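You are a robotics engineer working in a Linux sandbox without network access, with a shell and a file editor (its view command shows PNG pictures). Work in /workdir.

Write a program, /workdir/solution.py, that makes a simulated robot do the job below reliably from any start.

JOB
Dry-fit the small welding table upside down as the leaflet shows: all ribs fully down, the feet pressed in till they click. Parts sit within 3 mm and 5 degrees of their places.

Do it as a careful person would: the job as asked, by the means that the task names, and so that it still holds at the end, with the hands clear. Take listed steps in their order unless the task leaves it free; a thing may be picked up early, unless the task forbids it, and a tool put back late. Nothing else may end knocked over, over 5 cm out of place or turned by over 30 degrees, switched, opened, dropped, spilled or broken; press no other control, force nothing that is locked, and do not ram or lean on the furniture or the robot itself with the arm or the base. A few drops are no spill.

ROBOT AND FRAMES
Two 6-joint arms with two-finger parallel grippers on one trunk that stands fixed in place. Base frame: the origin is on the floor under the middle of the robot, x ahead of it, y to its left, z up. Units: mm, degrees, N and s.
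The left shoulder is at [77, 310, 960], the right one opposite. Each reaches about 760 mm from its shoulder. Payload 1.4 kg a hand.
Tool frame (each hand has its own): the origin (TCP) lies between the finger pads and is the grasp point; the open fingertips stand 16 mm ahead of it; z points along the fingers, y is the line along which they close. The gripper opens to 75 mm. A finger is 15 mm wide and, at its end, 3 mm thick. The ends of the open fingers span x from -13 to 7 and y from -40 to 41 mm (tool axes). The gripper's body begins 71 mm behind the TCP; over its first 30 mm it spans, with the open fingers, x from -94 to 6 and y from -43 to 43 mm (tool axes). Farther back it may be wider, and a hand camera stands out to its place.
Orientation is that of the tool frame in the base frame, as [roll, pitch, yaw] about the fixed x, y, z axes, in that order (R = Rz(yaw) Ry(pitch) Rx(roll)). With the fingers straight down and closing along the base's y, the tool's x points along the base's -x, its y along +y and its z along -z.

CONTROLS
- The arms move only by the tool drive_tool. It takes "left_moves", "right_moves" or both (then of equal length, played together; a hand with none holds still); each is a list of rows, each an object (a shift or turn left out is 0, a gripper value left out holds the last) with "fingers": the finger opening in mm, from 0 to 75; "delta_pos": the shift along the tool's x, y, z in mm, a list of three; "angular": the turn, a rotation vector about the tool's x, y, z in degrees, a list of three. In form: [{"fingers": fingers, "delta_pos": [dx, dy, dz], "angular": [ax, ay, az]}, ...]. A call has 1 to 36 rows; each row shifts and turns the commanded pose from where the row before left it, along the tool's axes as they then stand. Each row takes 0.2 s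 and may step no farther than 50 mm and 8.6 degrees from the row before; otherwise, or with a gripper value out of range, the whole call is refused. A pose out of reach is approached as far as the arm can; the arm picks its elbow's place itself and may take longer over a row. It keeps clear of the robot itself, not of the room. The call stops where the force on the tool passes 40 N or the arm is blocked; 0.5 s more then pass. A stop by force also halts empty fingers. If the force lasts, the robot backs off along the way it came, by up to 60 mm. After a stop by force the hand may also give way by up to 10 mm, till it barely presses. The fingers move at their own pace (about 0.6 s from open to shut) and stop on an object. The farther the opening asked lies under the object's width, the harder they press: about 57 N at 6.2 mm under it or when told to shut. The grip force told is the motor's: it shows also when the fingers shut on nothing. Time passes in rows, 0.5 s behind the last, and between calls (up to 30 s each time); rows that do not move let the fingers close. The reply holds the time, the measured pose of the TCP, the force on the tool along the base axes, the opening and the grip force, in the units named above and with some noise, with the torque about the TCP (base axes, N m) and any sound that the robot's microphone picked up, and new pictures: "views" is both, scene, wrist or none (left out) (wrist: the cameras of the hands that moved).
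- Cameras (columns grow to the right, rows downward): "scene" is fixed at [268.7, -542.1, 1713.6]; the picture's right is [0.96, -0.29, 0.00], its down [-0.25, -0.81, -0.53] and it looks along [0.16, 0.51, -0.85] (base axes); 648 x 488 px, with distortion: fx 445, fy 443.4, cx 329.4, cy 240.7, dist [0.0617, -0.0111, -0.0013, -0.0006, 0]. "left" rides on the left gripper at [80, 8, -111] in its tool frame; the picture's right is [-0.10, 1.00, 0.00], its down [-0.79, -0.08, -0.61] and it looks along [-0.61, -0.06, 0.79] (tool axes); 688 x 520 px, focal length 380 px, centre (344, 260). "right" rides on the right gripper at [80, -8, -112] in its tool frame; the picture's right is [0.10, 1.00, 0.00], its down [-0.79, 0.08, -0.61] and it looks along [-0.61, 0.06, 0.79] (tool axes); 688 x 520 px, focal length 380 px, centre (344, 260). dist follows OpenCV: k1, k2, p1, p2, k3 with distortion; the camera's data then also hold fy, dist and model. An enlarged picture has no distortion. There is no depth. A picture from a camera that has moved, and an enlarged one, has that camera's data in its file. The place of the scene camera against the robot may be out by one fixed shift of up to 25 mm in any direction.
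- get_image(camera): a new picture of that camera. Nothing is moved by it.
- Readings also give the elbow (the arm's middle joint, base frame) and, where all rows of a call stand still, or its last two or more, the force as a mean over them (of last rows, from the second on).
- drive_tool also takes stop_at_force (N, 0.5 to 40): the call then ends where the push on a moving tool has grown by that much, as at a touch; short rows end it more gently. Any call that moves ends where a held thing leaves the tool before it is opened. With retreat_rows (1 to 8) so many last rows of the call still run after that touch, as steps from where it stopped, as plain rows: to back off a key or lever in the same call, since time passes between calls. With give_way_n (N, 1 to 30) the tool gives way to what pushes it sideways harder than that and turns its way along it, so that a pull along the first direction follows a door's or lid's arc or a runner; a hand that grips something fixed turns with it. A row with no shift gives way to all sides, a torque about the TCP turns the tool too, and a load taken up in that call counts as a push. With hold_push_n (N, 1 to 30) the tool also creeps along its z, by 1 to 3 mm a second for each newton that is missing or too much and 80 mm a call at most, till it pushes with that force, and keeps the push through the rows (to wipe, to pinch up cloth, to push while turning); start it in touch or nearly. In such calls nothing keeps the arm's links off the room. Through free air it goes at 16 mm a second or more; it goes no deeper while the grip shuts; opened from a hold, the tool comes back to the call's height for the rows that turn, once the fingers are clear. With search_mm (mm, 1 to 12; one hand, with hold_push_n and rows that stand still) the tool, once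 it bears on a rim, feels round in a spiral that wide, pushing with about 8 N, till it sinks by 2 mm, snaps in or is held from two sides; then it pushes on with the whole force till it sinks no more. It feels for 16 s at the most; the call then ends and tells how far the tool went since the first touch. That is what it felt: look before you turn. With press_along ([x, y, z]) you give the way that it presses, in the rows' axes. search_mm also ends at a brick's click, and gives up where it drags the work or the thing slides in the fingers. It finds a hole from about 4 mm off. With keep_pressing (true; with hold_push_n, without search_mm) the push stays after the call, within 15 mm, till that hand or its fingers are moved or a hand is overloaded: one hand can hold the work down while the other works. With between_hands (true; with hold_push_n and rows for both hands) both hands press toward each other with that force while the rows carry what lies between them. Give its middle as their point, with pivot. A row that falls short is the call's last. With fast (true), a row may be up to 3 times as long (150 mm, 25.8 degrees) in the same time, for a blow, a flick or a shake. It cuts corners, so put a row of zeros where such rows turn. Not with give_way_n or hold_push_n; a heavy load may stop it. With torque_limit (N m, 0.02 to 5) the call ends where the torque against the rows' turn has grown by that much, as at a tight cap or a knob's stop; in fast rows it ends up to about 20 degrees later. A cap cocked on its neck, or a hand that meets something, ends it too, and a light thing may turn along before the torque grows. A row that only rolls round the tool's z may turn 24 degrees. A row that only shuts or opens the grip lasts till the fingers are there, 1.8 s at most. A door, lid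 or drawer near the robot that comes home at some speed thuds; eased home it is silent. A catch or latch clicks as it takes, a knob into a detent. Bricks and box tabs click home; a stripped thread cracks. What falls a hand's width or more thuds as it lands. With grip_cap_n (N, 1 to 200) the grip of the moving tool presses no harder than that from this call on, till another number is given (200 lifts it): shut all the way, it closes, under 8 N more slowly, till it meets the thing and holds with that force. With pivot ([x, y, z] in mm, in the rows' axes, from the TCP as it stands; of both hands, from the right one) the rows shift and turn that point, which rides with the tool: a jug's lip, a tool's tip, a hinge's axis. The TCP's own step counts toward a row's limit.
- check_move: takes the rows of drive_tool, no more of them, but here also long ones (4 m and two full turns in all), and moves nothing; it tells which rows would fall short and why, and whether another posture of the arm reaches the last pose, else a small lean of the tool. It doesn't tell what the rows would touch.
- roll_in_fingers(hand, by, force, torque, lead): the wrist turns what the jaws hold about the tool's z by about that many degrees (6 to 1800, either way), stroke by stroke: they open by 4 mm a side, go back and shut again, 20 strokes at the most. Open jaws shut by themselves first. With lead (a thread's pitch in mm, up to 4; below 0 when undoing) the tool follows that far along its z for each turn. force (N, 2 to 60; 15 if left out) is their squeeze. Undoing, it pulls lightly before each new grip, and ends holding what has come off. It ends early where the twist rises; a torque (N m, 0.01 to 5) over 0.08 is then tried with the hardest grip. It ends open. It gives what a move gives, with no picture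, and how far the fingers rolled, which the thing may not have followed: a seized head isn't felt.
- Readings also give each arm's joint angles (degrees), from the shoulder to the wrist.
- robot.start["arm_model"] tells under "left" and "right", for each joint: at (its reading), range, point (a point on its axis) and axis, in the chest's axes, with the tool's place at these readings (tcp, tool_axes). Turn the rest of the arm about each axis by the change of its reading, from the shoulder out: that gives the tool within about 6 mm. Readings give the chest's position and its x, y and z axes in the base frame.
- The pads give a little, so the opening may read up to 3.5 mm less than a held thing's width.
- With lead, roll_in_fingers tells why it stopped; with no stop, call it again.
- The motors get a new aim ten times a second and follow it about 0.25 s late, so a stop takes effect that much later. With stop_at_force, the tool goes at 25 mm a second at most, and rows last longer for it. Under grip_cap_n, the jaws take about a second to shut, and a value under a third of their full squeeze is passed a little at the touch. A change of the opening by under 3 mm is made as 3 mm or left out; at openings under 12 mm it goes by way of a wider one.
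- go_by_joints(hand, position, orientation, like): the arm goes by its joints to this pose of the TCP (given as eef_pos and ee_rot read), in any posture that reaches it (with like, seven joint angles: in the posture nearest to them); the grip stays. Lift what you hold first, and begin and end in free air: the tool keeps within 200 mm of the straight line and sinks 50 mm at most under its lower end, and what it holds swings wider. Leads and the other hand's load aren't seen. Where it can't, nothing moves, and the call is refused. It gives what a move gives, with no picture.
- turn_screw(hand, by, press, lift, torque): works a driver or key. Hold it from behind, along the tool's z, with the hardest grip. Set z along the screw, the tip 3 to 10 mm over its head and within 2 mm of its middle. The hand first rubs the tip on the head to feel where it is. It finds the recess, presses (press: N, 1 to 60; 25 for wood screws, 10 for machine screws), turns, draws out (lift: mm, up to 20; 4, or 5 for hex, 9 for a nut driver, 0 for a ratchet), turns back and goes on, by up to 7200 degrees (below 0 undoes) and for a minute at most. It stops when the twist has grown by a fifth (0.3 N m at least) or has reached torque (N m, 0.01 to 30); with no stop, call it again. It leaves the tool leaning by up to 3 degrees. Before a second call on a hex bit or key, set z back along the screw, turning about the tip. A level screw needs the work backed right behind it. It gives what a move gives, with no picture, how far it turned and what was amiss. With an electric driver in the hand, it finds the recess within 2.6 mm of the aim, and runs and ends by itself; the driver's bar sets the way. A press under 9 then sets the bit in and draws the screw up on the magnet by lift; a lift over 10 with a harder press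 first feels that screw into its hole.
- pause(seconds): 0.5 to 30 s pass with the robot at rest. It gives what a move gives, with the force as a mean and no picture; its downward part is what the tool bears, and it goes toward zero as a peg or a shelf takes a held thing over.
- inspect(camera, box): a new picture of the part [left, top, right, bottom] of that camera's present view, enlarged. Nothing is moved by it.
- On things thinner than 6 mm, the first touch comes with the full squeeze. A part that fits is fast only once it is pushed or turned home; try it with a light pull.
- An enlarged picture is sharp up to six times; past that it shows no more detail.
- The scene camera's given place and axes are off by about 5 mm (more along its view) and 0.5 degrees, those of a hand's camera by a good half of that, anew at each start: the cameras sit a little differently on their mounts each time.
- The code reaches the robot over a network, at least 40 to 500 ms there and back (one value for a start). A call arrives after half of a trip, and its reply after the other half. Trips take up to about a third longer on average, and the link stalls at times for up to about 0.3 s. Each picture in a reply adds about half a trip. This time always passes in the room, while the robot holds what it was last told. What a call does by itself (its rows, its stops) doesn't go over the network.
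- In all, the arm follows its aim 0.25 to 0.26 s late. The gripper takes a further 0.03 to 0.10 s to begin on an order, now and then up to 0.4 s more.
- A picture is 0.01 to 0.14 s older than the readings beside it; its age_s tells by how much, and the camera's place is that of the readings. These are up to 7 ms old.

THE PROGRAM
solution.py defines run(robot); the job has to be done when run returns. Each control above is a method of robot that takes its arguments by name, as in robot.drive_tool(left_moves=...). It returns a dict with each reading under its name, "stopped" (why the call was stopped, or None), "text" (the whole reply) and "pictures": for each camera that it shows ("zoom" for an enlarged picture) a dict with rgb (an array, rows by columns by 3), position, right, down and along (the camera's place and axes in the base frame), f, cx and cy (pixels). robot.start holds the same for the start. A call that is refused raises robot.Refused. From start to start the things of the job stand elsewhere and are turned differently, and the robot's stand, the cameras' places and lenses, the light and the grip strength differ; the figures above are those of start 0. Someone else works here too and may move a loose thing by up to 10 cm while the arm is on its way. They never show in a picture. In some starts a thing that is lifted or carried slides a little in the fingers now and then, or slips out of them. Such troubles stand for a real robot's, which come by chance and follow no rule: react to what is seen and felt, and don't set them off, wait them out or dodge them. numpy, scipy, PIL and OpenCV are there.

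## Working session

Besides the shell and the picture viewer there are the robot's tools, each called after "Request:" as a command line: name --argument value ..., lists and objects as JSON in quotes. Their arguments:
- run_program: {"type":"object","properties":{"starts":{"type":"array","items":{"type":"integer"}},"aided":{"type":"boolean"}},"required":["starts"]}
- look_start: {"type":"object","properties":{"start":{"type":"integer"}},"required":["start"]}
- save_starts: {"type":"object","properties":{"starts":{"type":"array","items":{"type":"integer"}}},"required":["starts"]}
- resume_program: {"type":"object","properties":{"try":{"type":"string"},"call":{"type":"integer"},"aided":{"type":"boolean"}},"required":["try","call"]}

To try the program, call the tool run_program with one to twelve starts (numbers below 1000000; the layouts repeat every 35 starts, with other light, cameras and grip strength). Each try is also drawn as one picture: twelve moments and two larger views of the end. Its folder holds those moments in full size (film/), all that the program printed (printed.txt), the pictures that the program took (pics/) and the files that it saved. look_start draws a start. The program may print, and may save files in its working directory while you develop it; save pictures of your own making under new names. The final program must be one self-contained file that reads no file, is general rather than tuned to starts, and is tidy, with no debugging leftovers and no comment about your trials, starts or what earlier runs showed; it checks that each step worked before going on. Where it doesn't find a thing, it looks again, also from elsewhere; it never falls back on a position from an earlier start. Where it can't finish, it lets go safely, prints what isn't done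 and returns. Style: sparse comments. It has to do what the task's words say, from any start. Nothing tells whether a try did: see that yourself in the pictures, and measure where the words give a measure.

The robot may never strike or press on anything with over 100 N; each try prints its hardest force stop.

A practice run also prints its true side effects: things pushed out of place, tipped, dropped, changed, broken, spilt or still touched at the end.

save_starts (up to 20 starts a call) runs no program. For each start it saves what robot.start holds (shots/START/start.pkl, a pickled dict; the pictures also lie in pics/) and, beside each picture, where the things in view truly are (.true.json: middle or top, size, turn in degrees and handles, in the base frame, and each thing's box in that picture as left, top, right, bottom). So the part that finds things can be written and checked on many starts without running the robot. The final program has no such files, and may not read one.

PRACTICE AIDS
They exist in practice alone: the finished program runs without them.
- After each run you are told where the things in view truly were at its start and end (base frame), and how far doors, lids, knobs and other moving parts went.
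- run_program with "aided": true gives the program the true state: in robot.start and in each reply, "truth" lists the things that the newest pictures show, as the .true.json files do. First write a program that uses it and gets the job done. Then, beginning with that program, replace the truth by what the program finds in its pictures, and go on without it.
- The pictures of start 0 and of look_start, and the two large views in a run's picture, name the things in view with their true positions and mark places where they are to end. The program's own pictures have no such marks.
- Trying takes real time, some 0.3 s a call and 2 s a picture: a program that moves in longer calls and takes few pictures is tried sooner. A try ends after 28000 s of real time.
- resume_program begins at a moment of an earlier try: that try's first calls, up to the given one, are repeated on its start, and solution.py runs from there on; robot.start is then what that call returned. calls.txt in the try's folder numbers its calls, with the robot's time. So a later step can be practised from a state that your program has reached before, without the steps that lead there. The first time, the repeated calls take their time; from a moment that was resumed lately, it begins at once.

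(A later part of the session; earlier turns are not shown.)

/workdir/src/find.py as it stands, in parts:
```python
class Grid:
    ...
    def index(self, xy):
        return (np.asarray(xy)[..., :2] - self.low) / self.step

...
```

```bash
cd /workdir && cat src/fit.py src/scene.py
```

```text
def twist(T):
    return np.r_[T[:3, 3], rotv(T)]


def spread(*sigmas):
    return np.diag(np.square(np.array(sigmas, float)))


def pivoting(T, cov):
    """The covariance of a pose that varies along the axes and about the origin of a frame T fixed in it."""
    A = np.eye(6)
    A[:3, 3:] = np.radians(np.cross(np.eye(3), T[:3, 3]))
    A = A @ block_diag(T[:3, :3], T[:3, :3])
    return A @ cov @ A.T


class Node:
    """A pose on its parent, with the value and covariance (own axes, mm and degrees) expected of it."""

    def __init__(self, T, cov=None, parent=None):
        self.parent = parent
        self.expect(T, cov)

    def expect(self, T, cov):
        self.T, self.T0, self.cov, self.post = T.copy(), T.copy(), cov, cov

    def chain(self):
        return (self.parent.chain() if self.parent else []) + [self]

    @property
    def world(self):
        return self.parent.world @ self.T if self.parent else self.T


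class Part(Node):
    def __init__(self, kind, T, cov=None, parent=None, shape=None):
        super().__init__(T, cov, parent)
        self.kind, self.shape, self.searches, self.hops = kind, shape or SHAPES[kind], 0, 0

    @property
    def middle(self):
        return apply(self.world, self.shape.hull.mean(0))


def gripper_hulls(gap):
    """Convex pieces of the fingers and the gripper's body, in the tool frame."""
    levels = [(16.5, -4, 3), (-6, -16, 7.5), (-58, -70, 24), (-72, -94, 26)]
    hulls = [[(x, y, z) for x in (-94, 14) for y in (-52, 52) for z in (-62, -90)]]
    for side in (-1, 1):
        for pair in zip(levels, levels[1:]):
            hulls.append([(x, side * (gap / 2 + y), z) for z, back, thick in pair for x in (back, 7) for y in (0, thick)])
    return np.array(hulls, float)


class View:
    """A hand camera's picture; tool is the node of that hand's true pose."""

    def __init__(self, picture, tool, mount, gap):
        self.rgb, self.tool, self.mount = picture['rgb'], tool, mount
        self.f, self.centre = picture['f'], np.array([picture['cx'], picture['cy']]) - 0.5
        self.log = cv2.GaussianBlur(np.log(self.rgb.astype(np.float32) + 12), (0, 0), 0.7)
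        self.size = np.array(self.rgb.shape[1::-1])
        mask = np.zeros(self.rgb.shape[:2], np.uint8)
        for hull in gripper_hulls(gap):
            cv2.fillConvexPoly(mask, cv2.convexHull(self.pixels(apply(inv(mount), hull)).astype(np.int32)), 1)
        grow = 2 * int(self.f / 65) + 1
        self.clear = cv2.dilate(mask, np.ones((grow, grow), np.uint8)) == 0

    @property
    def camera(self):
        return self.tool.world @ self.mount

    def pixels(self, P):
        return self.centre + self.f * P[..., :2] / np.maximum(P[..., 2:], 5)

    def project(self, P):
        return self.pixels(apply(inv(self.camera), P))

    def cover(self, centres, radii):
        """Blanks out some balls."""
        P, mask = apply(inv(self.camera), centres), np.zeros(self.clear.shape, np.uint8)
        for uv, p, r in zip(self.pixels(P), P, radii):
            if p[2] > r + 10:
                cv2.circle(mask, np.clip(uv, -5000, 5000).astype(int), int((r + 2) * self.f * np.linalg.norm(p) / p[2] ** 2) + 2, 1, -1)
        self.clear &= mask == 0

    def shows(self, uv, border=3):
        inside = np.all((uv > border) & (uv < self.size - 1 - border), -1)
        ij = np.clip(uv, 0, self.size - 1).astype(int)
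        return inside & self.clear[ij[..., 1], ij[..., 0]]


def hidden(P, eye, parts, shrink=0.25):
    """Which of the points P are behind a part when seen from the eye."""
    out = np.zeros(len(P), bool)
    for part in parts:
        U = inv(part.world)
        o, d = apply(U, eye), (P - eye) @ U[:3, :3].T
        d = 1 / np.where(np.abs(d) < 1e-6, 1e-6, d)
        boxes = part.shape.boxes + [[shrink], [-shrink]]
        todo = np.flatnonzero(~out)
        for B in (part.shape.hull[None], boxes):
            a, b = (B[:, 0] - o) * d[todo, None], (B[:, 1] - o) * d[todo, None]
            near, far = np.minimum(a, b).max(-1), np.maximum(a, b).min(-1)
            todo = todo[((near < far) & (near < 1) & (far > 0)).any(1)]
        out[todo] = True
    return out


class Edges:
    """The edge pieces of some parts that a view should show, and the picture's edges beside each."""

    def __init__(self, view, parts, screens):
        self.view, self.parts = view, parts
        eye, rows = view.camera[:3, 3], [np.zeros((0, 10))]
        for k, part in enumerate(parts):
            S, W = part.shape.pieces, part.world
            ray = apply(inv(W), eye) - S[:, :3]
            a, b = (S[:, 6:9] * ray).sum(1) > 0, (S[:, 9:12] * ray).sum(1) > 0
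            S = S[np.where(S[:, 12] > 0, a | b, a & b)]
            rows.append(np.c_[np.full(len(S), k), S[:, :3], apply(W, S[:, :3]), S[:, 3:6] @ W[:3, :3].T])
        R = np.vstack(rows)
        a, b = view.project(R[:, 4:7] - R[:, 7:] / 2), view.project(R[:, 4:7] + R[:, 7:] / 2)
        ahead = apply(inv(view.camera), R[:, 4:7])[:, 2] > 25
        keep = np.flatnonzero(ahead & view.shows(a) & view.shows(b) & (np.linalg.norm(b - a, axis=1) > 1.5))
        keep = keep[~hidden(R[keep, 4:7], eye, screens)]
        uv, along = view.project(R[keep, 4:7]), (b - a)[keep]
        length = np.linalg.norm(along, axis=1)
        normal = along[:, ::-1] * [-1, 1] / length[:, None]
        i, j = cKDTree(uv).query_pairs(10, output_type='ndarray').T
        apart = np.abs(((uv[j] - uv[i]) * normal[i]).sum(1))
        beside = np.abs(((uv[j] - uv[i]) * along[i]).sum(1)) < 0.6 * length[i] ** 2
        merged = beside & (apart > 0.5) & (apart < 2.2) & (np.abs((normal[i] * normal[j]).sum(1)) > 0.9)
        alone = np.ones(len(keep), bool)
        alone[i[merged]] = alone[j[merged]] = False
        self.owner, self.local = R[keep[alone], 0].astype(int), R[keep[alone], 1:4]
        self.uv, self.along, self.normal = uv[alone], along[alone], normal[alone]
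        self.weight = np.clip(length[alone] / 8, 0.25, 1)

    def search(self, reach, keep=6):
        self.peak, self.strength = np.zeros((2, len(self.uv), keep))
        if not len(self.uv):
            return
        t = np.arange(-reach - 2, reach + 3)
        at = self.uv[:, None] + self.normal[:, None] * t[:, None]
        profile = 0
        for s in np.linspace(-0.36, 0.36, 5):
            grid = (at + s * self.along[:, None]).astype(np.float32)
            profile = profile + cv2.remap(self.view.log, grid, None, cv2.INTER_LINEAR, borderMode=cv2.BORDER_REPLICATE) / 5
        d = (profile[:, 2:] - profile[:, :-2]) / 2
        grey = d.mean(-1)
        g = np.sqrt(grey ** 2 + 2 * ((d - grey[..., None]) ** 2).mean(-1))
        a, b, c = g[:, :-2], g[:, 1:-1], g[:, 2:]
        top = np.where((b > a) & (b >= c) & self.view.shows(at[:, 2:-2], 1), b, 0)
        place = t[2:-2] + 0.5 * (a - c) / np.minimum(a - 2 * b + c, -1e-6)
        best = np.argsort(-top, 1)[:, :keep]
        top = np.take_along_axis(top, best, 1)
        self.peak = np.take_along_axis(place, best, 1)
        self.strength = top ** 2 / (top ** 2 + 0.018 ** 2) * (0.6 + 0.4 * top / (top[:, :1] + 1e-6))

    def linear(self, nodes):
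        """How far each piece now lies from where it was sought, and how that changes with the nodes."""
        view, U = self.view, inv(self.view.camera)
        P, J = np.zeros((len(self.uv), 3)), np.zeros((len(self.uv), 6 * len(nodes)))
        for k, part in enumerate(self.parts):
            P[self.owner == k] = apply(U @ part.world, self.local[self.owner == k])
        n = self.normal
        grad = view.f / P[:, 2:] * np.c_[n, -(n * P[:, :2]).sum(1) / P[:, 2]]
        for i, node in enumerate(nodes):
            sign = np.array([float(node in p.chain()) for p in self.parts])[self.owner] - (node is view.tool)
            M = U @ node.world
            J[:, 6 * i:6 * i + 6] = sign[:, None] * np.c_[grad @ M[:3, :3], np.radians(np.cross(P - M[:3, 3], grad)) @ M[:3, :3]]
        return ((view.pixels(P) - self.uv) * n).sum(1), J

    def support(self):
        """The strength of the picture's edge under each piece."""
        return ((np.abs(self.peak - self.linear([])[0][:, None]) < 1.2) * self.strength).max(1)

    def match(self, parts=None, least=0.2):
        """The share of the pieces that lie on an edge of the picture, and their number."""
        good = self.support() > least
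        use = np.isin(self.owner, [k for k, p in enumerate(self.parts) if parts is None or p in parts])
        w = self.weight[use]
        return float(w @ good[use] / max(w.sum(), 1e-6)), float(w.sum())


def best_offset(t0, J, peak, strength, weight, reach, rng):
    """Anneals over the whitened offset z for the most edge under the pieces at t0 + J z."""
    if len(t0) > 350:
        pick = rng.choice(len(t0), 350, replace=False)
        t0, J, peak, strength, weight = t0[pick], J[pick], peak[pick], strength[pick], weight[pick]
    _, s, Vt = np.linalg.svd(np.vstack([J / np.sqrt(len(J)), 1e-4 * np.eye(J.shape[1])]), full_matrices=False)
    A = (J @ Vt.T).astype(np.float32)
    grid = np.arange(-reach - 3, reach + 3.1, 0.5)
    base = np.arange(len(t0)) * len(grid)
    Z = rng.normal(size=(2500, len(s))) * np.minimum(1, 3 * s) * 1.2
    blur = max(s[0] / 3, 1.2)
    while True:
        table = (strength[..., None] * np.exp(-0.5 * ((grid - peak[..., None]) / blur) ** 2)).max(1)
        table = ((table - 0.5 * table.mean(1, keepdims=True)) * weight[:, None]).astype(np.float32).ravel()
        for _ in range(2):
            index = np.clip((t0 - grid[0] + Z.astype(np.float32) @ A.T) * 2 + 0.5, 0, len(grid) - 1).astype(np.int32)
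            score = table[base + index].sum(1) - 0.5 * (Z ** 2).sum(1)
            elite = []
            for i in np.argsort(-score)[:300]:
                if not elite or np.linalg.norm((Z[elite] - Z[i]) * s, axis=1).min() > 0.6 * blur:
                    elite.append(i)
                    if len(elite) == 24:
                        break
            top = Z[elite]
            step = np.minimum(0.55 * blur / s, 0.6)
            Z = np.vstack([top, np.repeat(top, 36, 0) + rng.normal(size=(36 * len(top), len(s))) * step])
        if blur < 1.0:
            return top[0] @ Vt
        blur /= 1.6


def fit(views, parts, nodes, screens=None):
    """Moves the nodes till the parts' edges lie on those of the views. Returns the views' Edges."""
    screens = parts if screens is None else screens
    cov = block_diag(*[n.cov for n in nodes])
    prior, rng = np.linalg.inv(cov), np.random.default_rng(0)

    def step(delta):
        for n, d in zip(nodes, delta.reshape(-1, 6)):
            n.T = n.T @ frame(d[:3], d[3:])

    def gather(sets):
        t, J = (np.concatenate(x) for x in zip(*[e.linear(nodes) for e in sets]))
        return (t, J, *(np.concatenate([getattr(e, k) for e in sets]) for k in ('peak', 'strength', 'weight')))

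    root = np.linalg.cholesky(block_diag(*[n.post for n in nodes]))
    for scale in (1.0, 0.3):
        sets = [Edges(v, parts, screens) for v in views]
        sigma = np.concatenate([np.linalg.norm(e.linear(nodes)[1] @ root, axis=1) for e in sets]) * scale
        if len(sigma) < 4 or np.percentile(sigma, 90) < 0.8:
            break
        reach = int(np.clip(3 * np.percentile(sigma, 90), 6, 90))
        for e in sets:
            e.search(reach, 6 + reach // 10)
        t, J, peak, strength, weight = gather(sets)
        step(scale * root @ best_offset(t, scale * J @ root, peak, strength, weight, reach, rng))
    for widths in ((2.0, 1.4, 1.0), (1.0, 0.8, 0.7, 0.7)):
        sets = [Edges(v, parts, screens) for v in views]
        for e in sets:
            e.search(6, 4)
        for width in widths:
            t, J, peak, strength, weight = gather(sets)
            off = peak - t[:, None]
            like = strength * np.exp(-0.5 * (off / width) ** 2)
            pick = like.argmax(1)[:, None]
            off, like = np.take_along_axis(off, pick, 1)[:, 0], np.take_along_axis(like, pick, 1)[:, 0]
            w = weight * like / (like + 0.15) / 0.8 ** 2
            H = J.T @ (J * w[:, None]) + prior
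            step(np.linalg.solve(H, J.T @ (w * off) - prior @ np.concatenate([twist(inv(n.T0) @ n.T) for n in nodes])))
    post = np.linalg.inv(H)
    for i, n in enumerate(nodes):
        n.post = post[6 * i:6 * i + 6, 6 * i:6 * i + 6]
    return sets


def yaw_of(T):
    return np.degrees(np.arctan2(T[1, 0], T[0, 0]))


def agreement(sets, parts=None, least=0.2):
    share, count = np.array([e.match(parts, least) for e in sets]).T
    return share @ count / max(count.sum(), 1e-6), count.sum()


def showing(views, parts, screens, most):
    """The views that show most of these parts."""
    seen = [Edges(v, parts, screens).weight.sum() for v in views]
    return [views[i] for i in np.argsort(seen)[::-1][:most] if seen[i] > 3]


def surprise(node):
    d = twist(inv(node.T0) @ node.T)
    return d @ np.linalg.solve(node.cov, d)


def overlap(a, b):
    """How deep two parts' bounding boxes lie in each other."""
    def depth(p, q):
        P = apply(inv(q.world) @ p.world, np.vstack([hull_balls(p.shape)[:, :3], p.shape.hull.mean(0)]))
        return np.minimum(P - q.shape.hull[0], q.shape.hull[1] - P).min(1).max() + 2.5
    return max(depth(a, b), depth(b, a))


class Scene:
    def __init__(self):
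        self.plate = None
        self.fitted, self.loose, self.lost, self.fixed = [], [], [], []

    def parts(self, without=()):
        return [p for p in [self.plate] + self.fitted + self.loose + self.fixed if p not in without]

    def inland(self, P):
        """How far inside the bench's outline these points lie."""
        return self.mosaic.at(self.inside, P)

    def on_plate(self, part):
        return (np.abs(apply(inv(self.plate.T), part.middle)[:2]) < (150, 100)).all()

    def calibrate(self, views):
        """Finds the plate, and from its pictures each arm's errors."""
        arms = list(dict.fromkeys(v.arm for v in views))
        for T in Mosaic(views).plates():
            plate, before = Part('plate', T), [(a.theta, a.P, a.learnt_at) for a in arms]
            if all(self.learn_from([v for v in views if v.arm is arm], plate) >= 2 for arm in arms):
                left, right = (arm.base + arm.theta[6:9] for arm in arms)
                drift = frame(w=(0, 0, np.degrees(np.arctan2(right[0] - left[0], left[1] - right[1]))))
                drift[:2, 3] = (left + right - apply(drift, arms[0].base + arms[1].base))[:2] / 2
                for arm in arms:
                    arm.rebase(inv(drift))
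                self.plate = Part('plate', inv(drift) @ T)
                for view in views:
                    view.arm.expect(view.tool, *view.tool.reading)
                return True
            for arm, state in zip(arms, before):
                arm.theta, arm.P, arm.learnt_at = state
        return False

    def learn_from(self, views, plate):
        parts = [plate] + self.fitted

        def shown(view):
            view.arm.expect(view.tool, *view.tool.reading)
            return Edges(view, [plate], parts).weight.sum()

        used = []
        for view in 2 * sorted(views, key=shown, reverse=True):
            if view not in used and shown(view) >= 25:
                share, count = agreement(fit([view], parts, [view.tool]))
                if (share > 0.7 and count > 25 if used else share > 0.8 and count > 80) and surprise(view.tool) < 30:
                    view.arm.learn(view.tool)
                    used.append(view)
        for view in views:
            shown(view)
        return len(used)

    def find_plate(self, views):
        """Finds the plate anew, with what is on it; it may have been moved."""
        plate, before = self.plate, self.plate.T
        yaws = yaw_of(before) + np.arange(-45, 46, 1.5)
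        found = guesses(Grid(before[:2, 3] - 320, before[:2, 3] + 320, 2.0), views, 'plate', frame((0, 0, before[2, 3])), yaws, 4)
        rated = []
        for T in [before] + [T for _, T in found]:
            plate.expect(T, spread(3, 3, 0.01, 0.002, 0.002, 1.5))
            rated.append((self.confirm(plate, views, self.fitted), plate.T))
        plate.T = max(rated, key=lambda r: r[0])[1]
        used = [self.learn_from([v for v in views if v.arm is arm], plate) for arm in dict.fromkeys(v.arm for v in views)]
        note('find plate', np.array([r[0] for r in rated]) * 10, twist(inv(before) @ plate.T), used)
        if max(used) < 2:
            plate.T = before
        return max(used) >= 2

    def confirm(self, part, views, others, most=4):
        """Fits a part to the views that show it best; gives the share of its edges that they bear out."""
        parts = [part] + [p for p in others if p.parent is part]
        views = showing(views, parts, others + [part], most)
        return agreement(fit(views, parts, [part], others + [part]))[0] if views else 0.0

    def furnish(self, views):
        mosaic = Mosaic(views)
        self.mosaic, (self.inside, self.bare) = mosaic, mosaic.bench()
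        leaflet = Part('leaflet', mosaic.leaflet(), spread(12, 25, 12, 1.5, 2, 2))
        self.confirm(leaflet, views, [])
        self.fixed = [leaflet]

    def gather(self, views, kind):
        """Looks for those parts of a kind that have not been seen yet."""
        way, solid = KINDS[kind], [p for p in self.parts() if 'rack' not in p.kind]
        missing = way.count - sum(p.kind == kind for p in solid + self.lost)
        found, rated = [], []
        for score, T in guesses(BENCH_GRID, views, kind, *way.rests[0], 2 * missing + 6) if missing else ():
            part = Part(kind, T, way.doubt(T, 2))
            if score > way.least and all(overlap(part, p) < 3 for p in solid + [p for _, p in found]):
                found.append((score, part))
        for score, part in found:
            share = self.confirm(part, views, solid + [p for _, p in found[:missing] if p is not part])
            if share > 0.55:
                rated.append((score * min(share, 0.72) ** 2, part))
        for _, part in sorted(rated, key=lambda r: -r[0]):
            if missing and all(overlap(part, p) < 3 for p in self.loose):
                self.loose.append(part)
                missing -= 1
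        note('gather', kind, missing, np.array(sorted((r[0] * 100 for r in rated), reverse=True)))

    def lose(self, part):
        self.loose = [p for p in self.loose if p is not part]
        part.T, part.parent, part.searches = part.world, None, 0
        self.lost.append(part)

    def review(self, views):
        """Fits the loose parts to these views; one that they should show but do not counts as lost."""
        for part in list(self.loose):
            T, others = part.T, self.parts([part])
            if sum(Edges(v, [part], others + [part]).weight.sum() for v in views) > 100:
                part.expect(T, KINDS[part.kind].doubt(T, 1.5))
                share = self.confirm(part, views, others, 6)
                note('review', part.kind, share, twist(inv(T) @ part.T))
                if share < 0.68:
                    part.T = T
                if share < 0.45:
                    self.lose(part)

    def empty(self, place):
        return not any(np.allclose(p.T[:3, 3], place[:3, 3], atol=3) for p in self.fitted)

    def seek(self, views, lost, near):
        """Looks for a lost part: upright anywhere in view, in one of its places, or any way up close to the pose near."""
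        known, shape, way, rng = self.parts(), lost.shape, KINDS[lost.kind], np.random.default_rng(0)
        fresh = {view: unexplained(view, known) for view in views}
        middle, size = frame(shape.hull.mean(0)), np.ptp(shape.hull, axis=0)
        swing = np.array([np.degrees(5 / np.delete(size, i).max()) for i in range(3)])
        solid = [p for p in known if p.kind not in ('leaflet', 'long', 'cross') or p.parent]
        places = [self.plate.T @ place for place in way.places if self.empty(place)]

        def sunk(T):
            """How many of the part's points lie within other things; racks and the plate have slots for an upright rib."""
            if any(np.linalg.norm((T - place)[:2, 3]) < 3 and abs(T[2, 2]) > 0.99 for place in places):
                return 0
            space = Space([p for p in solid if p.kind in KINDS or not way.rib or T[2, 2] < 0.97], exact=True)
            return (space.clearance(apply(T, shape.pieces[:, :3])[:, None], np.zeros(1), BENCH - 2) < -1).sum()

        def rated(T):
            """How much more of the pictures a pose explains, and the share of its edges that they bear out."""
            part = Part(lost.kind, T, pivoting(middle, spread(2.5, 2.5, 2.5, *swing)))
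            best = showing(views, [part], known + [part], 6) if len(views) > 6 else views
            sets, gain = fit(best or views[:1], [part], [part], known + [part]), 0
            for edges in sets:
                new = fresh[edges.view][tuple(edges.uv[:, ::-1].astype(int).T)]
                gain += edges.weight @ np.minimum(2.2 * edges.support() - 1.1, new)
            return gain - 10 * sunk(part.T), agreement(sets)[0], part.T

        starts = tumbled(showing(views, [Part('plate', near)], [], 6) or views, known, lost.kind, near, 40)
        starts += [T for rest in way.rests for _, T in guesses(BENCH_GRID, views, lost.kind, *rest, 10)]
        starts += [shifted(T, z * UP) for T in places for z in np.arange(0, way.depth + 3, 6)]
        found = [rated(T) for T in starts]
        flips = [frame(w=90 * n * axis) for axis in np.eye(3) for n in ((1, 2, 3) if lost.kind == 'foot' else (2,))]
        for _ in range(3):
            for *_, T in sorted(found, key=lambda f: -f[0])[:3]:
                moves = flips + [frame(rng.normal(size=3) * 4, rng.normal(size=3) * swing * 2) for _ in range(6)]
                found += [rated(T @ middle @ move @ inv(middle)) for move in moves]
        gain, share, T = max(found, key=lambda f: f[0])
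        note('SEEK', lost.kind, gain, share, sunk(T), apply(T, middle[:3, 3]), np.degrees(np.arccos(T[2, 2])))
        if share > 0.64 and gain > 30:
            lost.T = T @ middle @ FLIP @ inv(middle) if lost.kind == 'leg' and T[2, 2] < 0 else T
            self.lost.remove(lost)
            self.loose.append(lost)
        return lost in self.loose

    def add_racks(self):
        for kind in ('long', 'cross'):
            ribs = np.array([p.T for p in self.loose if p.kind == kind])
            if not len(ribs) or any(p.kind == kind + ' rack' for p in self.fixed):
                continue
            yaw = np.median([yaw_of(T) for T in ribs])
            self.fixed.append(Part(kind + ' rack', frame((*ribs[:, :2, 3].mean(0), BENCH), (0, 0, yaw))))
```

```bash
cd /workdir && cat > t59.py <<'E'
import glob,re,sys,collections
import numpy as np
for f in sorted(glob.glob('runs/%s_start*/log.txt'%sys.argv[1])):
    cur=[];call=None
    for l in open(f):
        if 'TRIAL foot' in l:
            w=l.replace('[',' ').replace(']',' ').split()
            i=w.index('TRIAL')
            if not cur: call=w[0]
            cur.append((int(w[i+2]),float(w[i+3]),float(w[-1])))
            if len(cur)==8:
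                print(f.split('start')[1][:2],call,'lean',int(cur[0][2]),' '.join('%d:%4.1f'%c[:2] for c in cur), sum(c[1]>7 for c in cur)*'*'); cur=[]
E
python t59.py 037; sed -n 1,110p src/plan.py
```

```text
46 710 lean 14 1:-0.5 3: 0.9 0:-0.3 2:-0.6 0: 1.3 3:-0.3 2:13.3 1: 2.9 *
46 802 lean 22 3: 3.5 2: 2.9 0: 2.7 1: 3.3 2: 2.5 1: 2.9 0: 0.6 3: 0.6 
46 897 lean 12 2: 3.4 3:12.8 0:12.4 1:12.9 0:12.0 3:12.4 1:12.7 2:12.8 *******
46 992 lean 23 1: 2.3 0: 1.5 2:11.9 3:11.9 2: 2.1 3: 9.3 0: 9.8 1:10.0 *****
49 686 lean 13 1: 1.1 3: 0.6 2: 4.7 0: 5.3 1:11.6 0:11.2 2: 9.3 3: 8.9 ****
49 783 lean 30 3:12.1 1: 1.9 0: 0.7 2: 1.4 0: 1.3 3: 1.7 1: 3.1 2: 3.4 *
49 874 lean 12 2: 3.6 1:12.8 0: 3.5 3: 3.9 2:13.7 3:13.7 0:13.3 1:13.5 *****
49 982 lean 21 0: 1.4 1: 1.7 3: 1.9 2: 2.1 2: 2.3 0: 0.9 3: 1.4 1: 1.4 
64 677 lean 36 2: 1.2 0: 0.8 1: 1.1 3: 2.0 1: 1.9 2: 1.1 0:11.2 3: 1.4 *
64 770 lean 37 2: 1.9 3: 1.6 1: 1.6 0: 1.1 1: 1.9 3: 0.5 2: 1.2 0: 1.4 
64 858 lean 11 0: 3.0 2: 3.4 1: 3.0 3: 3.4 1: 2.6 3: 3.4 0: 1.9 2: 2.9 
64 953 lean 36 1: 2.9 3: 2.3 2: 3.3 0: 2.3 0:12.6 1: 2.7 3: 3.0 2: 4.6 *
65 719 lean 32 3: 2.4 1: 2.5 2: 1.8 0: 1.7 0:11.2 3: 1.5 1: 1.3 2: 1.6 *
65 811 lean 22 2: 0.8 3: 0.6 0:11.2 1: 1.2 2: 1.0 0: 0.7 1: 0.8 3: 0.7 *
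65 903 lean 10 0: 2.0 2:12.8 3: 3.0 1: 2.9 2: 3.0 0: 2.5 3: 2.1 1: 2.7 *
65 993 lean 33 1: 2.8 3: 2.8 2: 3.1 0: 2.7 3: 2.5 0: 2.6 2: 3.1 1: 2.5 
67 660 lean 23 1: 2.7 2:12.4 0: 1.7 3:12.1 0: 8.0 2: 2.4 1:-0.7 3: 8.9 ****
67 747 lean 37 0: 1.7 1: 2.2 2: 2.4 3: 1.3 3: 2.2 0: 1.0 1: 2.2 2: 1.3 
67 837 lean 11 1:13.1 3:12.9 2: 3.0 0: 2.0 1:12.9 2:12.9 0: 3.0 3: 3.2 ****
67 930 lean 33 0:14.0 3: 6.5 2: 1.9 1: 0.9 0: 2.1 2: 1.9 1: 1.7 3: 0.8 *
68 692 lean 22 3: 1.6 0: 1.6 2: 1.4 1: 1.1 2: 3.3 0: 2.6 3: 2.8 1: 2.7 
68 782 lean 10 2:12.9 0:12.4 1: 4.1 3: 4.2 0: 8.8 3: 8.6 1:13.7 2:13.9 ******
68 871 lean 13 1: 6.0 2: 6.2 0: 6.5 3: 6.4 3: 6.2 0: 6.3 1: 6.1 2: 6.2 
68 976 lean 44 3:12.8 0:12.9 2:12.1 1:12.2 3:13.2 2:13.3 0:12.5 1:13.0 ********
69 683 lean 38 3:12.3 0: 1.9 2: 2.6 1: 2.3 0: 1.6 3: 1.7 2:11.1 1:11.0 ***
69 771 lean 29 0: 8.0 3: 7.8 1: 7.1 2: 7.2 2: 6.3 1: 6.9 0: 7.9 3: 7.4 ******
69 861 lean 22 1: 1.7 0: 2.8 3: 2.2 2: 1.3 3: 2.1 0: 1.6 2: 2.7 1: 1.8 
69 952 lean 13 1: 4.0 2:12.9 0: 3.1 3: 3.5 1: 3.4 2:12.7 3: 3.7 0: 3.0 **
70 671 lean 45 2: 2.7 3: 3.3 0:13.3 1: 3.2 3: 3.4 1: 3.4 0: 2.4 2: 3.0 *
70 797 lean 38 2: 2.1 3: 1.7 1: 3.1 0: 2.4 0: 2.4 3: 2.4 1: 3.4 2: 3.4 
70 905 lean 23 0: 2.5 2: 2.4 3: 1.4 1: 2.5 2: 2.0 1: 1.4 3: 1.8 0: 1.7 
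70 994 lean 23 0:11.9 3:11.8 2:12.4 1:12.2 2:12.3 1: 2.0 0:11.9 3:11.8 *******
71 703 lean 29 0: 1.4 3: 1.6 2: 2.5 1: 2.5 2: 3.4 1: 3.5 3: 2.3 0: 1.6 
71 796 lean 44 2: 9.7 0: 9.7 1:10.0 3: 9.7 1:10.2 3:10.1 2: 9.3 0: 9.7 ********
71 908 lean 12 1:12.3 0: 3.8 2:12.0 3: 2.9 3:12.2 0:12.0 2:12.3 1: 3.2 *****
71 1000 lean 12 3:13.4 0:12.8 1: 3.8 2:13.4 1:13.9 3: 3.5 0: 5.3 2: 3.5 ****
73 721 lean 34 0: 2.7 2: 3.0 3: 2.0 1: 2.3 2: 1.6 1: 1.9 3: 3.2 0: 2.2 
73 811 lean 23 3: 2.2 2: 2.6 0: 1.5 1: 2.5 0: 1.8 2: 2.0 3: 3.1 1: 2.1 
73 896 lean 22 3: 2.3 1: 2.3 0: 1.2 2: 1.8 1: 2.0 2: 2.1 0: 1.9 3: 1.6 
73 1007 lean 12 2: 3.3 0:13.1 1: 1.4 3: 1.0 1: 3.8 3: 4.3 2: 3.9 0: 3.8 *
74 696 lean 34 0: 2.9 1: 2.8 3: 3.1 2: 2.9 2:12.9 0: 2.4 3: 2.0 1: 2.4 *
74 810 lean 23 2: 1.5 0:11.2 3: 2.4 1: 1.2 1: 2.4 0: 1.6 3: 4.7 2: 5.3 *
74 900 lean 35 2: 2.4 1:11.8 3: 2.8 0: 1.7 1:11.8 0: 1.6 2:12.7 3:12.7 ****
74 989 lean 37 0: 1.4 2: 1.1 3:11.8 1:11.6 0: 1.1 3:11.5 1:13.8 2:13.6 *****
75 720 lean 37 1: 2.0 2: 2.4 0: 1.4 3: 1.6 2: 1.8 1: 1.4 3: 8.3 0: 8.7 **
75 826 lean 30 1: 4.1 2: 4.3 3: 2.2 0: 1.6 1: 2.5 2: 2.1 0: 1.3 3: 1.2 
75 917 lean 25 0: 3.0 3: 2.7 2:12.5 1:11.8 2:12.0 3: 2.3 1: 2.4 0: 0.8 ***
75 1005 lean 11 2:12.7 3: 3.6 0: 2.6 1: 2.7 2: 3.1 1:12.9 3: 3.1 0:12.7 ***


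APPROACH = 45.0
BACK = frame((0, 0, -APPROACH))


def tips_down(lean, depth):
    """The tool's pose with the fingers' ends at the origin and their lowest corner that deep."""
    T = down((0, 0, 0), 0, lean)
    return shifted(T, (-apply(T, (1, 0, 12))[0], 0, -depth - apply(T, [(-5, 0, 16), (8, 0, 16)])[:, 2].min()))


def leaning(sigma):
    """The covariance of a rib that may lean about its lower edge."""
    v = sigma * np.array([0, -np.radians(44), 0, 1, 0, 0])
    return np.outer(v, v)


class Kind:
    """How the parts of one kind are found, gripped and placed. A part's origin is in the middle of its top."""

    def __init__(self, name, places, weight, opening, lift, depth, home, short, tilt, least, racked=0):
        self.name, self.places, self.count, self.shape = name, places, len(places), SHAPES[name]
        self.weight, self.opening, self.lift, self.least = weight, opening, lift, least
        self.depth, self.home, self.hover = depth, home, depth + 9
        self.short, self.tilt = np.r_[short, 0], np.r_[tilt, 0]
        self.shove, self.load = 2.6, 3
        self.rib, self.width, self.height = bool(racked), 2 * self.shape.hull[1, 1], -self.shape.hull[0, 2]
        self.relay = 40 if self.rib else 14
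        self.turns = spin(2, np.arange(0, 360, 180 if self.rib else 90))
        self.standing = frame((0, 0, BENCH + self.height))
        self.rests = [(self.standing, np.arange(0, 180, 1.5) if self.rib else range(0, 90, 10))]
        if self.rib:
            self.rests.insert(0, (frame((0, 0, BENCH + racked)), np.arange(-60, 60, 1.5)))
        offsets = {'long': (0, -14, 14, -52, 52), 'cross': (0, -14, 14, -28, 28)}.get(name, (0,))
        leans = {'leg': (-10, 5, 20, 30, 40, 50, 60, 75), 'foot': (-15, 0, 12, 24, 35, 45)}.get(name, (-15, 0, 10, 20, 30, 40))
        self.grasps = np.array([self.grasp(u, lean) for u in offsets for lean in leans])
        self.awkward = np.array([(u / 22) ** 2 + ((lean - 8) / 22) ** 2 for u in offsets for lean in leans])

    def grasp(self, along, lean):
        if self.name == 'foot':
            return tips_down(lean, 8.5)
        T = down((0, 0, 0), 0, lean)
        return shifted(T, (along, 0, -13 if self.rib else -16) - apply(T, (0, 0, 5)))

    def odd_grasps(self):
        """Grasps from each side, for a part that has fallen over: the width that they span, their poses and their costs."""
        body = np.array([2 * self.shape.hull[1, 0], self.width, 44 if self.rib else self.height])
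        for R in Rot.create_group('O').as_matrix():
            length, width, height = (np.abs(R.T) @ body).round(1)
            if max(width, height) < 50:
                face = frame((0, 0, -body[2] / 2), rotv(R)) @ frame((0, 0, height / 2))
                ways = [(u, lean, depth) for u in ((0, -14, 14, -28, 28, -41, 41) if length > 50 else (0,))
                        for lean in (-20, -5, 10, 25, 35, 45, 55) for depth in (4.6, 7, 10, 18, 25)
                        if 6 * (min(height, width) > 5) + 3 < depth < height + 6]
                yield (width, np.array([face @ frame((u, 0, 0)) @ tips_down(lean, depth) for u, lean, depth in ways]),
                       np.array([(u / 16) ** 2 + (lean / 22) ** 2 + 50 / min(depth, 18) for u, lean, depth in ways]))

    def avoid(self, grasp):
        self.awkward += 3 * (np.abs(self.grasps - grasp).max((1, 2)) < 0.01)

    def doubt(self, T, shift):
        """The covariance, in its own axes, of a part at rest whose place is that unsure."""
        cov = pivoting(frame(self.shape.hull.mean(0), -rotv(T)), spread(shift, shift, 0.8, 0.6, 0.6, shift * (0.5 if self.rib else 2.5)))
        return cov + (spread(4 * shift, 0, 0, 0, 0, 0) + leaning(2.5)) * self.rib


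CORNERS = [(a * 117.1, b * 67.1) for a in (-1, 1) for b in (-1, 1)]
KINDS = {k.name: k for k in (
    Kind('long', [frame((0, y, 44)) for y in LONG_Y], 1.65, 22, 36, 5.4, 2.6, (0, 3), (0, 6), 0.35, 57),
    Kind('cross', [frame((x, 0, 44), (0, 0, 90)) for x in CROSS_X], 1.05, 22, 36, 44, 3, (0, 0), (0, 0), 0.45, 52),
    Kind('leg', [frame((*c, 120)) for c in CORNERS], 0.7, 50, 20, 44, 7, (1.5, 1.5), (3, 3), 0.17),
    Kind('foot', [frame((*c, 132)) for c in CORNERS], 0.15, 50, 20, 12, 7, (1.3, 1.3), (3, 3), 0.3))}
STEPS = [('long', (0, 1, 2, 3)), ('cross', (2, 3)), ('cross', (0, 1, 4, 5)), ('leg', (0, 1, 2, 3)), ('foot', (0, 1, 2, 3))]


def stages(T, lift):
    return np.array([T, T @ BACK, shifted(T, (0, 0, lift))])


def reach_cost(arm, S):
    q = arm.aim(S)
    room = arm.room(q).min(0)
    return q, np.where(room > 3, 60 / np.maximum(room, 3) ** 1.3 + 130 / (arm.stretch(q).min(0) + 0.1), np.inf)


def grasp_cost(arm, S, space, opening, floor=BENCH):
    q, cost = reach_cost(arm, S)
    for i in np.array_split(np.argwhere(np.isfinite(cost)), 1 + cost.size // 1500):
        i = tuple(i.T)
        clear = np.min([space.around(arm, q[k][i], S[k][i], opening, floor=floor) for k in range(len(S))], 0)
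        cost[i] += np.where(clear > 2.5, 25 / np.maximum(clear, 2.5) ** 1.5, np.inf)
    return cost


def usable(arms, way, poses, space, lift, grasps=None):
    """The cost of each arm's grasps on a part at each of these poses, and the part's best turn for it."""
    S = stages(poses[:, None, None] @ way.turns[:, None] @ (way.grasps if grasps is None else grasps), lift)
    costs = np.stack([grasp_cost(arm, S, space, way.opening) + (way.awkward if grasps is None else 0) for arm in arms], 1)
    return costs.min(2), costs.argmin(2)


class Hop:
    """One arm takes a part, turned into the pose source, with one grasp to the pose target.

    With a skew the hand stands that far off the grasp, and the closing fingers move the part.
    """

    def __init__(self, cost, arm, part, source, grasp, target=None, final=False, width=None, skew=np.zeros(6)):
        self.cost, self.arm, self.part, self.source, self.grasp, self.target, self.final = cost, arm, part, source, grasp, target, final
```

```bash
cd /workdir && W=200; for x in "46 880 935" "68 960 1026"; do set -- $x; echo "== $1"; awk -v a=$2 -v b=$3 '$1>=a && $1<=b' runs/037_start$1/log.txt | grep -v "still\| go " | cut -c1-190; done
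```

```text
== 46
880 2341 spot foot 0.98 41.81 0.98 [2.3 -2.0 -1.9 0.1 -1.2 -0.5] #226
882 2351 at grasp [1.0 1.5 0.4 -0.2 -0.0 -0.0]
883 2352 gripped 29.00 [0.7 1.4 0.4 -0.3 0.0 0.0]
886 2366 watch 2.25 1.00 0.00 [157.4 104.7 986.0]
890 2375 plate 0.91 661.62 1.32 [0.5 -0.5 0.4 0.0 0.1 0.1] [0.2 -0.0 -0.0] #228
890 2375 plate 0.91 858.72 1.51 [-0.1 -0.3 -0.2 0.1 -0.2 0.0] [0.1 -0.1 0.1] #227
890 2375 held foot 0.82 38.55 [-0.5 0.2 2.7 0.5 0.1 -0.8] [0.3 0.2 0.3 0.6 0.5 0.7] #227 #228
890 2375 held foot 0.85 37.08 [-0.6 0.2 2.8 0.5 0.1 -0.7] [0.3 0.2 0.3 0.6 0.5 0.7] #227 #228
891 2380 poised [2.1 2.9 18.0 6.9 -7.0 0.2]
893 2380 plate 0.91 662.12 0.32 [0.0 -0.0 0.2 -0.0 -0.0 -0.0] [0.0 0.1 -0.0] #230
893 2380 plate 0.92 847.35 0.30 [0.2 0.1 0.2 -0.0 0.0 0.0] [-0.0 -0.0 0.0] #229
893 2380 held foot 0.85 39.94 [-0.0 -0.0 0.0 0.2 0.3 -0.1] [0.2 0.2 0.3 0.5 0.5 0.6] #229 #230
893 2380 held foot 0.87 40.68 [-0.0 -0.0 0.1 0.2 0.5 -0.1] [0.3 0.2 0.3 0.6 0.6 0.6] #229 #230
894 2385 poised [3.3 2.4 18.3 7.1 -7.2 0.1]
895 2387 landed [3.7 2.9 12.7 7.1 -7.0 -0.0]
896 2391 pushed [-3.8 -4.5 10.5 6.1 -6.2 -0.5]
897 2394 upright [-0.4 -0.8 3.4 -0.3 0.3 -0.2]
897 2394 TRIAL foot 2 3.43 [1.9 0.3 0.5] 12.42
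899 2400 poised [1.7 2.5 17.2 4.9 -4.9 0.2]
900 2403 landed [4.4 2.7 13.0 5.1 -5.4 -0.1]
901 2406 pushed [-2.0 -2.8 13.9 4.4 -4.8 0.1]
902 2409 upright [4.4 2.4 12.8 0.9 -1.2 -0.1]
902 2409 TRIAL foot 3 12.81 [0.2 0.9 -0.2] 12.42
904 2415 poised [-0.0 0.7 15.6 2.8 -2.9 -0.0]
906 2415 plate 0.90 660.95 0.78 [0.1 0.1 0.2 -0.0 -0.1 -0.0] [-0.1 0.0 -0.0] #232
906 2415 plate 0.90 854.97 2.49 [0.3 0.2 0.3 -0.1 -0.1 -0.1] [-0.0 -0.3 -0.0] #231
906 2415 held foot 0.89 39.58 [-0.2 -0.0 0.2 -0.2 0.1 -0.0] [0.2 0.2 0.3 0.5 0.4 0.5] #231 #232
906 2415 held foot 0.78 43.94 [1.4 0.0 -3.4 -0.6 6.6 0.1] [0.3 0.2 0.3 0.6 0.5 0.6] #231 #232
909 2427 poised [0.9 1.0 16.7 2.9 -2.9 -0.1]
910 2430 landed [3.5 1.7 13.0 3.0 -3.5 0.1]
911 2433 pushed [0.5 -3.7 13.2 2.1 -3.3 0.1]
912 2436 upright [7.1 1.2 12.4 0.4 -1.7 -0.2]
912 2436 TRIAL foot 0 12.40 [-1.0 0.4 0.2] 12.49
914 2443 poised [1.8 1.8 16.9 6.7 -6.9 0.1]
915 2445 landed [4.1 2.4 13.1 7.0 -7.3 0.1]
916 2449 pushed [-1.5 -3.0 13.8 6.4 -6.8 -0.0]
917 2452 upright [3.4 2.0 12.9 0.7 -1.1 -0.1]
917 2452 TRIAL foot 1 12.87 [0.2 -0.4 -0.6] 12.49
919 2458 poised [1.0 1.0 16.7 3.0 -3.0 0.1]
921 2458 plate 0.90 662.75 1.58 [-0.1 0.1 0.4 0.0 -0.0 -0.1] [-0.0 0.3 0.0] #234
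921 2458 plate 0.91 851.47 0.99 [0.1 0.2 0.1 -0.0 -0.0 -0.1] [-0.3 -0.2 -0.1] #233
921 2458 held foot 0.88 39.59 [0.2 -0.0 -0.3 -0.3 0.3 0.0] [0.2 0.2 0.3 0.5 0.4 0.5] #233 #234
921 2458 held foot 0.82 39.57 [0.3 0.0 -0.4 -0.0 0.5 0.2] [0.3 0.2 0.3 0.6 0.5 0.6] #233 #234
922 2462 poised [1.0 1.3 16.4 2.9 -2.9 0.1]
923 2465 landed [3.1 1.7 12.5 3.0 -3.5 -0.0]
924 2468 pushed [0.5 -3.7 12.5 2.0 -3.4 -0.1]
925 2471 upright [7.5 1.3 12.0 0.2 -1.4 -0.2]
925 2471 TRIAL foot 0 12.00 [-0.6 0.7 -0.2] 12.77
927 2477 poised [1.1 1.7 16.2 4.8 -4.8 0.1]
928 2480 landed [3.6 2.2 12.7 5.0 -5.4 0.1]
929 2483 pushed [-1.9 -3.6 13.3 4.3 -4.9 -0.1]
930 2486 upright [3.5 1.4 12.4 0.6 -0.9 -0.0]
930 2486 TRIAL foot 3 12.43 [-1.8 -1.5 0.3] 12.77
932 2493 poised [2.8 2.3 17.3 6.9 -7.1 0.0]
934 2493 plate 0.90 663.26 0.96 [-0.0 -0.0 0.3 0.0 -0.0 -0.0] [0.1 0.2 0.0] #236
934 2493 plate 0.93 785.71 0.67 [0.1 0.1 -0.1 0.0 -0.0 -0.0] [-0.2 -0.2 0.0] #235
934 2493 held foot 0.84 39.49 [-0.1 -0.1 0.2 0.2 -0.1 0.1] [0.2 0.1 0.3 0.5 0.4 0.4] #235 #236
934 2493 held foot 0.82 41.21 [-0.2 -0.1 0.3 0.2 -0.2 0.2] [0.3 0.2 0.3 0.6 0.5 0.5] #235 #236
935 2497 poised [2.5 2.6 17.4 7.1 -6.8 0.0]
== 68
962 2528 at grasp [1.5 1.5 0.8 -0.2 0.3 -0.0]
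963 2529 gripped 28.90 [0.9 0.7 0.7 -0.1 0.2 -0.2]
966 2542 watch 2.27 1.00 0.00 [148.4 112.4 986.0]
969 2549 plate 0.89 652.05 1.94 [-0.6 0.4 0.5 -0.1 -0.1 -0.1] [-0.1 0.1 -0.1] #251
969 2549 plate 0.90 366.57 10.80 [0.5 -1.5 -0.2 0.2 -0.3 -0.1] [0.3 0.4 -0.0] #250
969 2549 held foot 0.80 41.82 [1.6 0.6 1.3 0.1 -0.4 0.2] [0.4 0.2 0.1 0.5 0.4 0.7] #250 #251
969 2549 held foot 0.93 38.36 [-2.9 0.2 3.0 -0.3 3.3 -0.9] [0.3 0.2 0.1 0.5 0.4 0.7] #250 #251
970 2554 poised [1.5 -2.1 16.5 -5.0 -4.8 -0.0]
972 2554 plate 0.90 652.06 0.59 [0.3 0.1 0.1 -0.0 -0.0 0.0] [-0.1 -0.2 -0.0] #253
972 2554 plate 0.94 303.68 6.27 [0.6 0.1 0.3 0.1 -0.2 -0.0] [0.1 0.0 0.1] #252
972 2554 held foot 0.77 43.85 [-0.4 0.0 0.1 -0.0 0.1 -0.3] [0.3 0.2 0.1 0.4 0.4 0.5] #252 #253
972 2554 held foot 0.83 41.70 [-2.2 0.1 -0.7 -0.0 -3.5 0.1] [0.4 0.2 0.1 0.5 0.4 0.5] #252 #253
973 2559 poised [1.8 -2.7 17.3 -5.2 -4.9 0.0]
974 2562 landed [3.7 -3.5 13.1 -5.4 -5.3 0.2]
975 2565 pushed [-0.1 1.1 14.5 -4.9 -5.3 -0.1]
976 2568 upright [3.3 -3.9 12.7 -1.1 -1.4 0.2]
976 2568 TRIAL foot 3 12.75 [0.1 -0.8 -1.0] 44.59
978 2574 poised [0.7 -0.5 16.0 -2.8 -2.8 -0.1]
979 2576 landed [2.1 -2.8 13.2 -3.4 -3.1 -0.0]
980 2580 pushed [-0.2 0.4 13.7 -2.9 -3.1 -0.2]
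981 2583 upright [3.4 -3.7 12.9 -0.9 -1.1 -0.1]
981 2583 TRIAL foot 0 12.93 [1.2 -0.6 -0.5] 44.59
983 2589 poised [1.9 -2.0 17.3 -6.8 -6.9 -0.1]
985 2589 plate 0.91 650.54 0.41 [0.3 -0.0 0.1 -0.0 0.0 0.0] [0.0 -0.2 -0.1] #255
985 2589 plate 0.94 307.24 5.84 [0.4 -0.3 0.6 0.1 -0.1 -0.1] [-0.2 0.3 0.0] #254
985 2589 held foot 0.75 41.13 [-0.1 0.0 0.0 0.0 -0.0 -0.2] [0.3 0.2 0.1 0.4 0.4 0.5] #254 #255
985 2589 held foot 0.76 42.36 [5.5 0.1 -0.8 -0.1 0.2 0.3] [0.4 0.2 0.1 0.5 0.4 0.7] #254 #255
986 2594 poised [2.3 -2.1 17.2 -6.9 -7.0 -0.1]
987 2596 landed [2.4 -3.3 12.9 -7.1 -7.1 -0.1]
988 2600 pushed [0.5 0.9 13.8 -6.9 -7.2 -0.0]
989 2603 upright [3.7 -3.1 12.1 -1.1 -1.2 0.2]
989 2603 TRIAL foot 2 12.09 [1.0 -0.6 -0.7] 44.55
991 2609 poised [2.0 -2.2 17.0 -6.9 -6.9 -0.1]
992 2612 landed [2.6 -4.8 12.6 -7.4 -7.1 -0.1]
993 2615 pushed [-0.1 1.0 13.9 -6.8 -7.1 -0.3]
994 2618 upright [3.7 -3.4 12.2 -1.0 -1.0 -0.0]
994 2618 TRIAL foot 1 12.20 [0.8 -1.4 -0.4] 44.55
996 2624 poised [2.0 -1.6 16.3 -5.0 -5.1 0.1]
998 2624 plate 0.90 650.65 0.48 [0.2 -0.1 -0.0 -0.0 0.0 0.0] [0.1 -0.2 -0.0] #257
998 2624 plate 0.93 332.31 1.09 [0.1 -0.2 0.0 0.0 -0.1 -0.0] [0.1 0.1 0.0] #256
998 2624 held foot 0.70 41.03 [-0.2 0.0 0.1 -0.0 -0.0 -0.2] [0.3 0.2 0.1 0.4 0.4 0.4] #256 #257
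998 2624 held foot 0.84 37.30 [2.4 -0.1 0.9 0.1 -4.5 0.2] [0.4 0.2 0.1 0.5 0.5 0.6] #256 #257
999 2629 poised [1.9 -1.7 16.8 -5.0 -4.9 0.0]
1000 2632 landed [2.7 -3.5 13.1 -5.4 -5.2 -0.0]
1001 2635 pushed [1.2 1.7 14.1 -4.5 -5.4 -0.1]
1002 2638 upright [6.2 -4.7 13.2 -1.1 -1.8 0.3]
1002 2638 TRIAL foot 3 13.20 [-0.5 -3.1 -0.6] 40.10
1004 2645 poised [1.8 -2.2 17.4 -6.9 -6.9 0.1]
1005 2647 landed [3.1 -4.0 13.0 -7.4 -7.1 0.2]
1006 2650 pushed [0.5 0.2 13.7 -7.1 -7.2 -0.0]
1007 2654 upright [5.8 -4.7 13.3 -1.1 -1.8 0.4]
1007 2654 TRIAL foot 2 13.34 [0.2 -1.0 0.3] 40.10
1009 2660 poised [0.5 -2.4 16.7 -3.2 -2.9 0.0]
1011 2660 plate 0.89 651.05 0.19 [-0.1 0.0 0.1 -0.0 -0.0 -0.0] [-0.0 0.1 -0.0] #259
1011 2660 plate 0.90 445.73 3.62 [0.3 0.1 0.2 0.1 -0.1 -0.1] [0.2 -0.2 0.0] #258
1011 2660 held foot 0.86 37.30 [-0.7 0.1 0.1 0.1 0.8 0.2] [0.3 0.2 0.1 0.4 0.5 0.5] #258 #259
1011 2660 held foot 0.79 39.73 [-2.5 -0.1 -0.7 -0.1 4.3 -0.5] [0.3 0.2 0.1 0.5 0.4 0.6] #258 #259
1012 2664 poised [1.0 -0.8 16.9 -3.1 -3.0 -0.0]
1013 2667 landed [2.1 -1.5 13.6 -3.3 -3.2 -0.1]
1014 2670 pushed [0.5 3.3 13.6 -2.4 -3.2 -0.1]
1015 2673 upright [2.7 -1.5 12.5 -0.4 -1.0 0.1]
1015 2673 TRIAL foot 0 12.54 [2.7 0.6 -0.1] 40.94
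1017 2680 poised [2.6 -2.0 17.2 -7.0 -6.9 -0.1]
1018 2682 landed [3.4 -3.5 12.9 -7.4 -7.2 0.2]
1019 2685 pushed [0.0 1.4 13.8 -6.9 -7.1 -0.1]
1020 2689 upright [5.1 -5.0 13.0 -0.9 -1.8 0.2]
1020 2689 TRIAL foot 1 12.97 [-0.8 -0.9 -0.1] 40.94
1022 2695 watch 2.53 1.00 0.00 [148.4 111.7 985.9]
1024 2695 plate 0.88 651.82 0.31 [-0.1 0.1 0.0 -0.0 -0.0 -0.0] [-0.1 0.2 -0.0] #261
1024 2695 plate 0.87 438.51 4.92 [-0.4 0.1 -0.4 -0.1 0.1 0.1] [-0.2 0.1 -0.0] #260
1024 2695 held foot 0.83 38.50 [0.7 0.2 -0.3 0.2 0.2 0.5] [0.3 0.2 0.1 0.4 0.5 0.5] #260 #261
1024 2695 held foot 0.86 39.80 [0.4 -0.1 -0.4 -0.1 8.0 -0.3] [0.3 0.2 0.1 0.5 0.4 0.6] #260 #261
1025 2700 poised [2.0 -2.7 18.0 -7.0 -7.1 -0.1]
```

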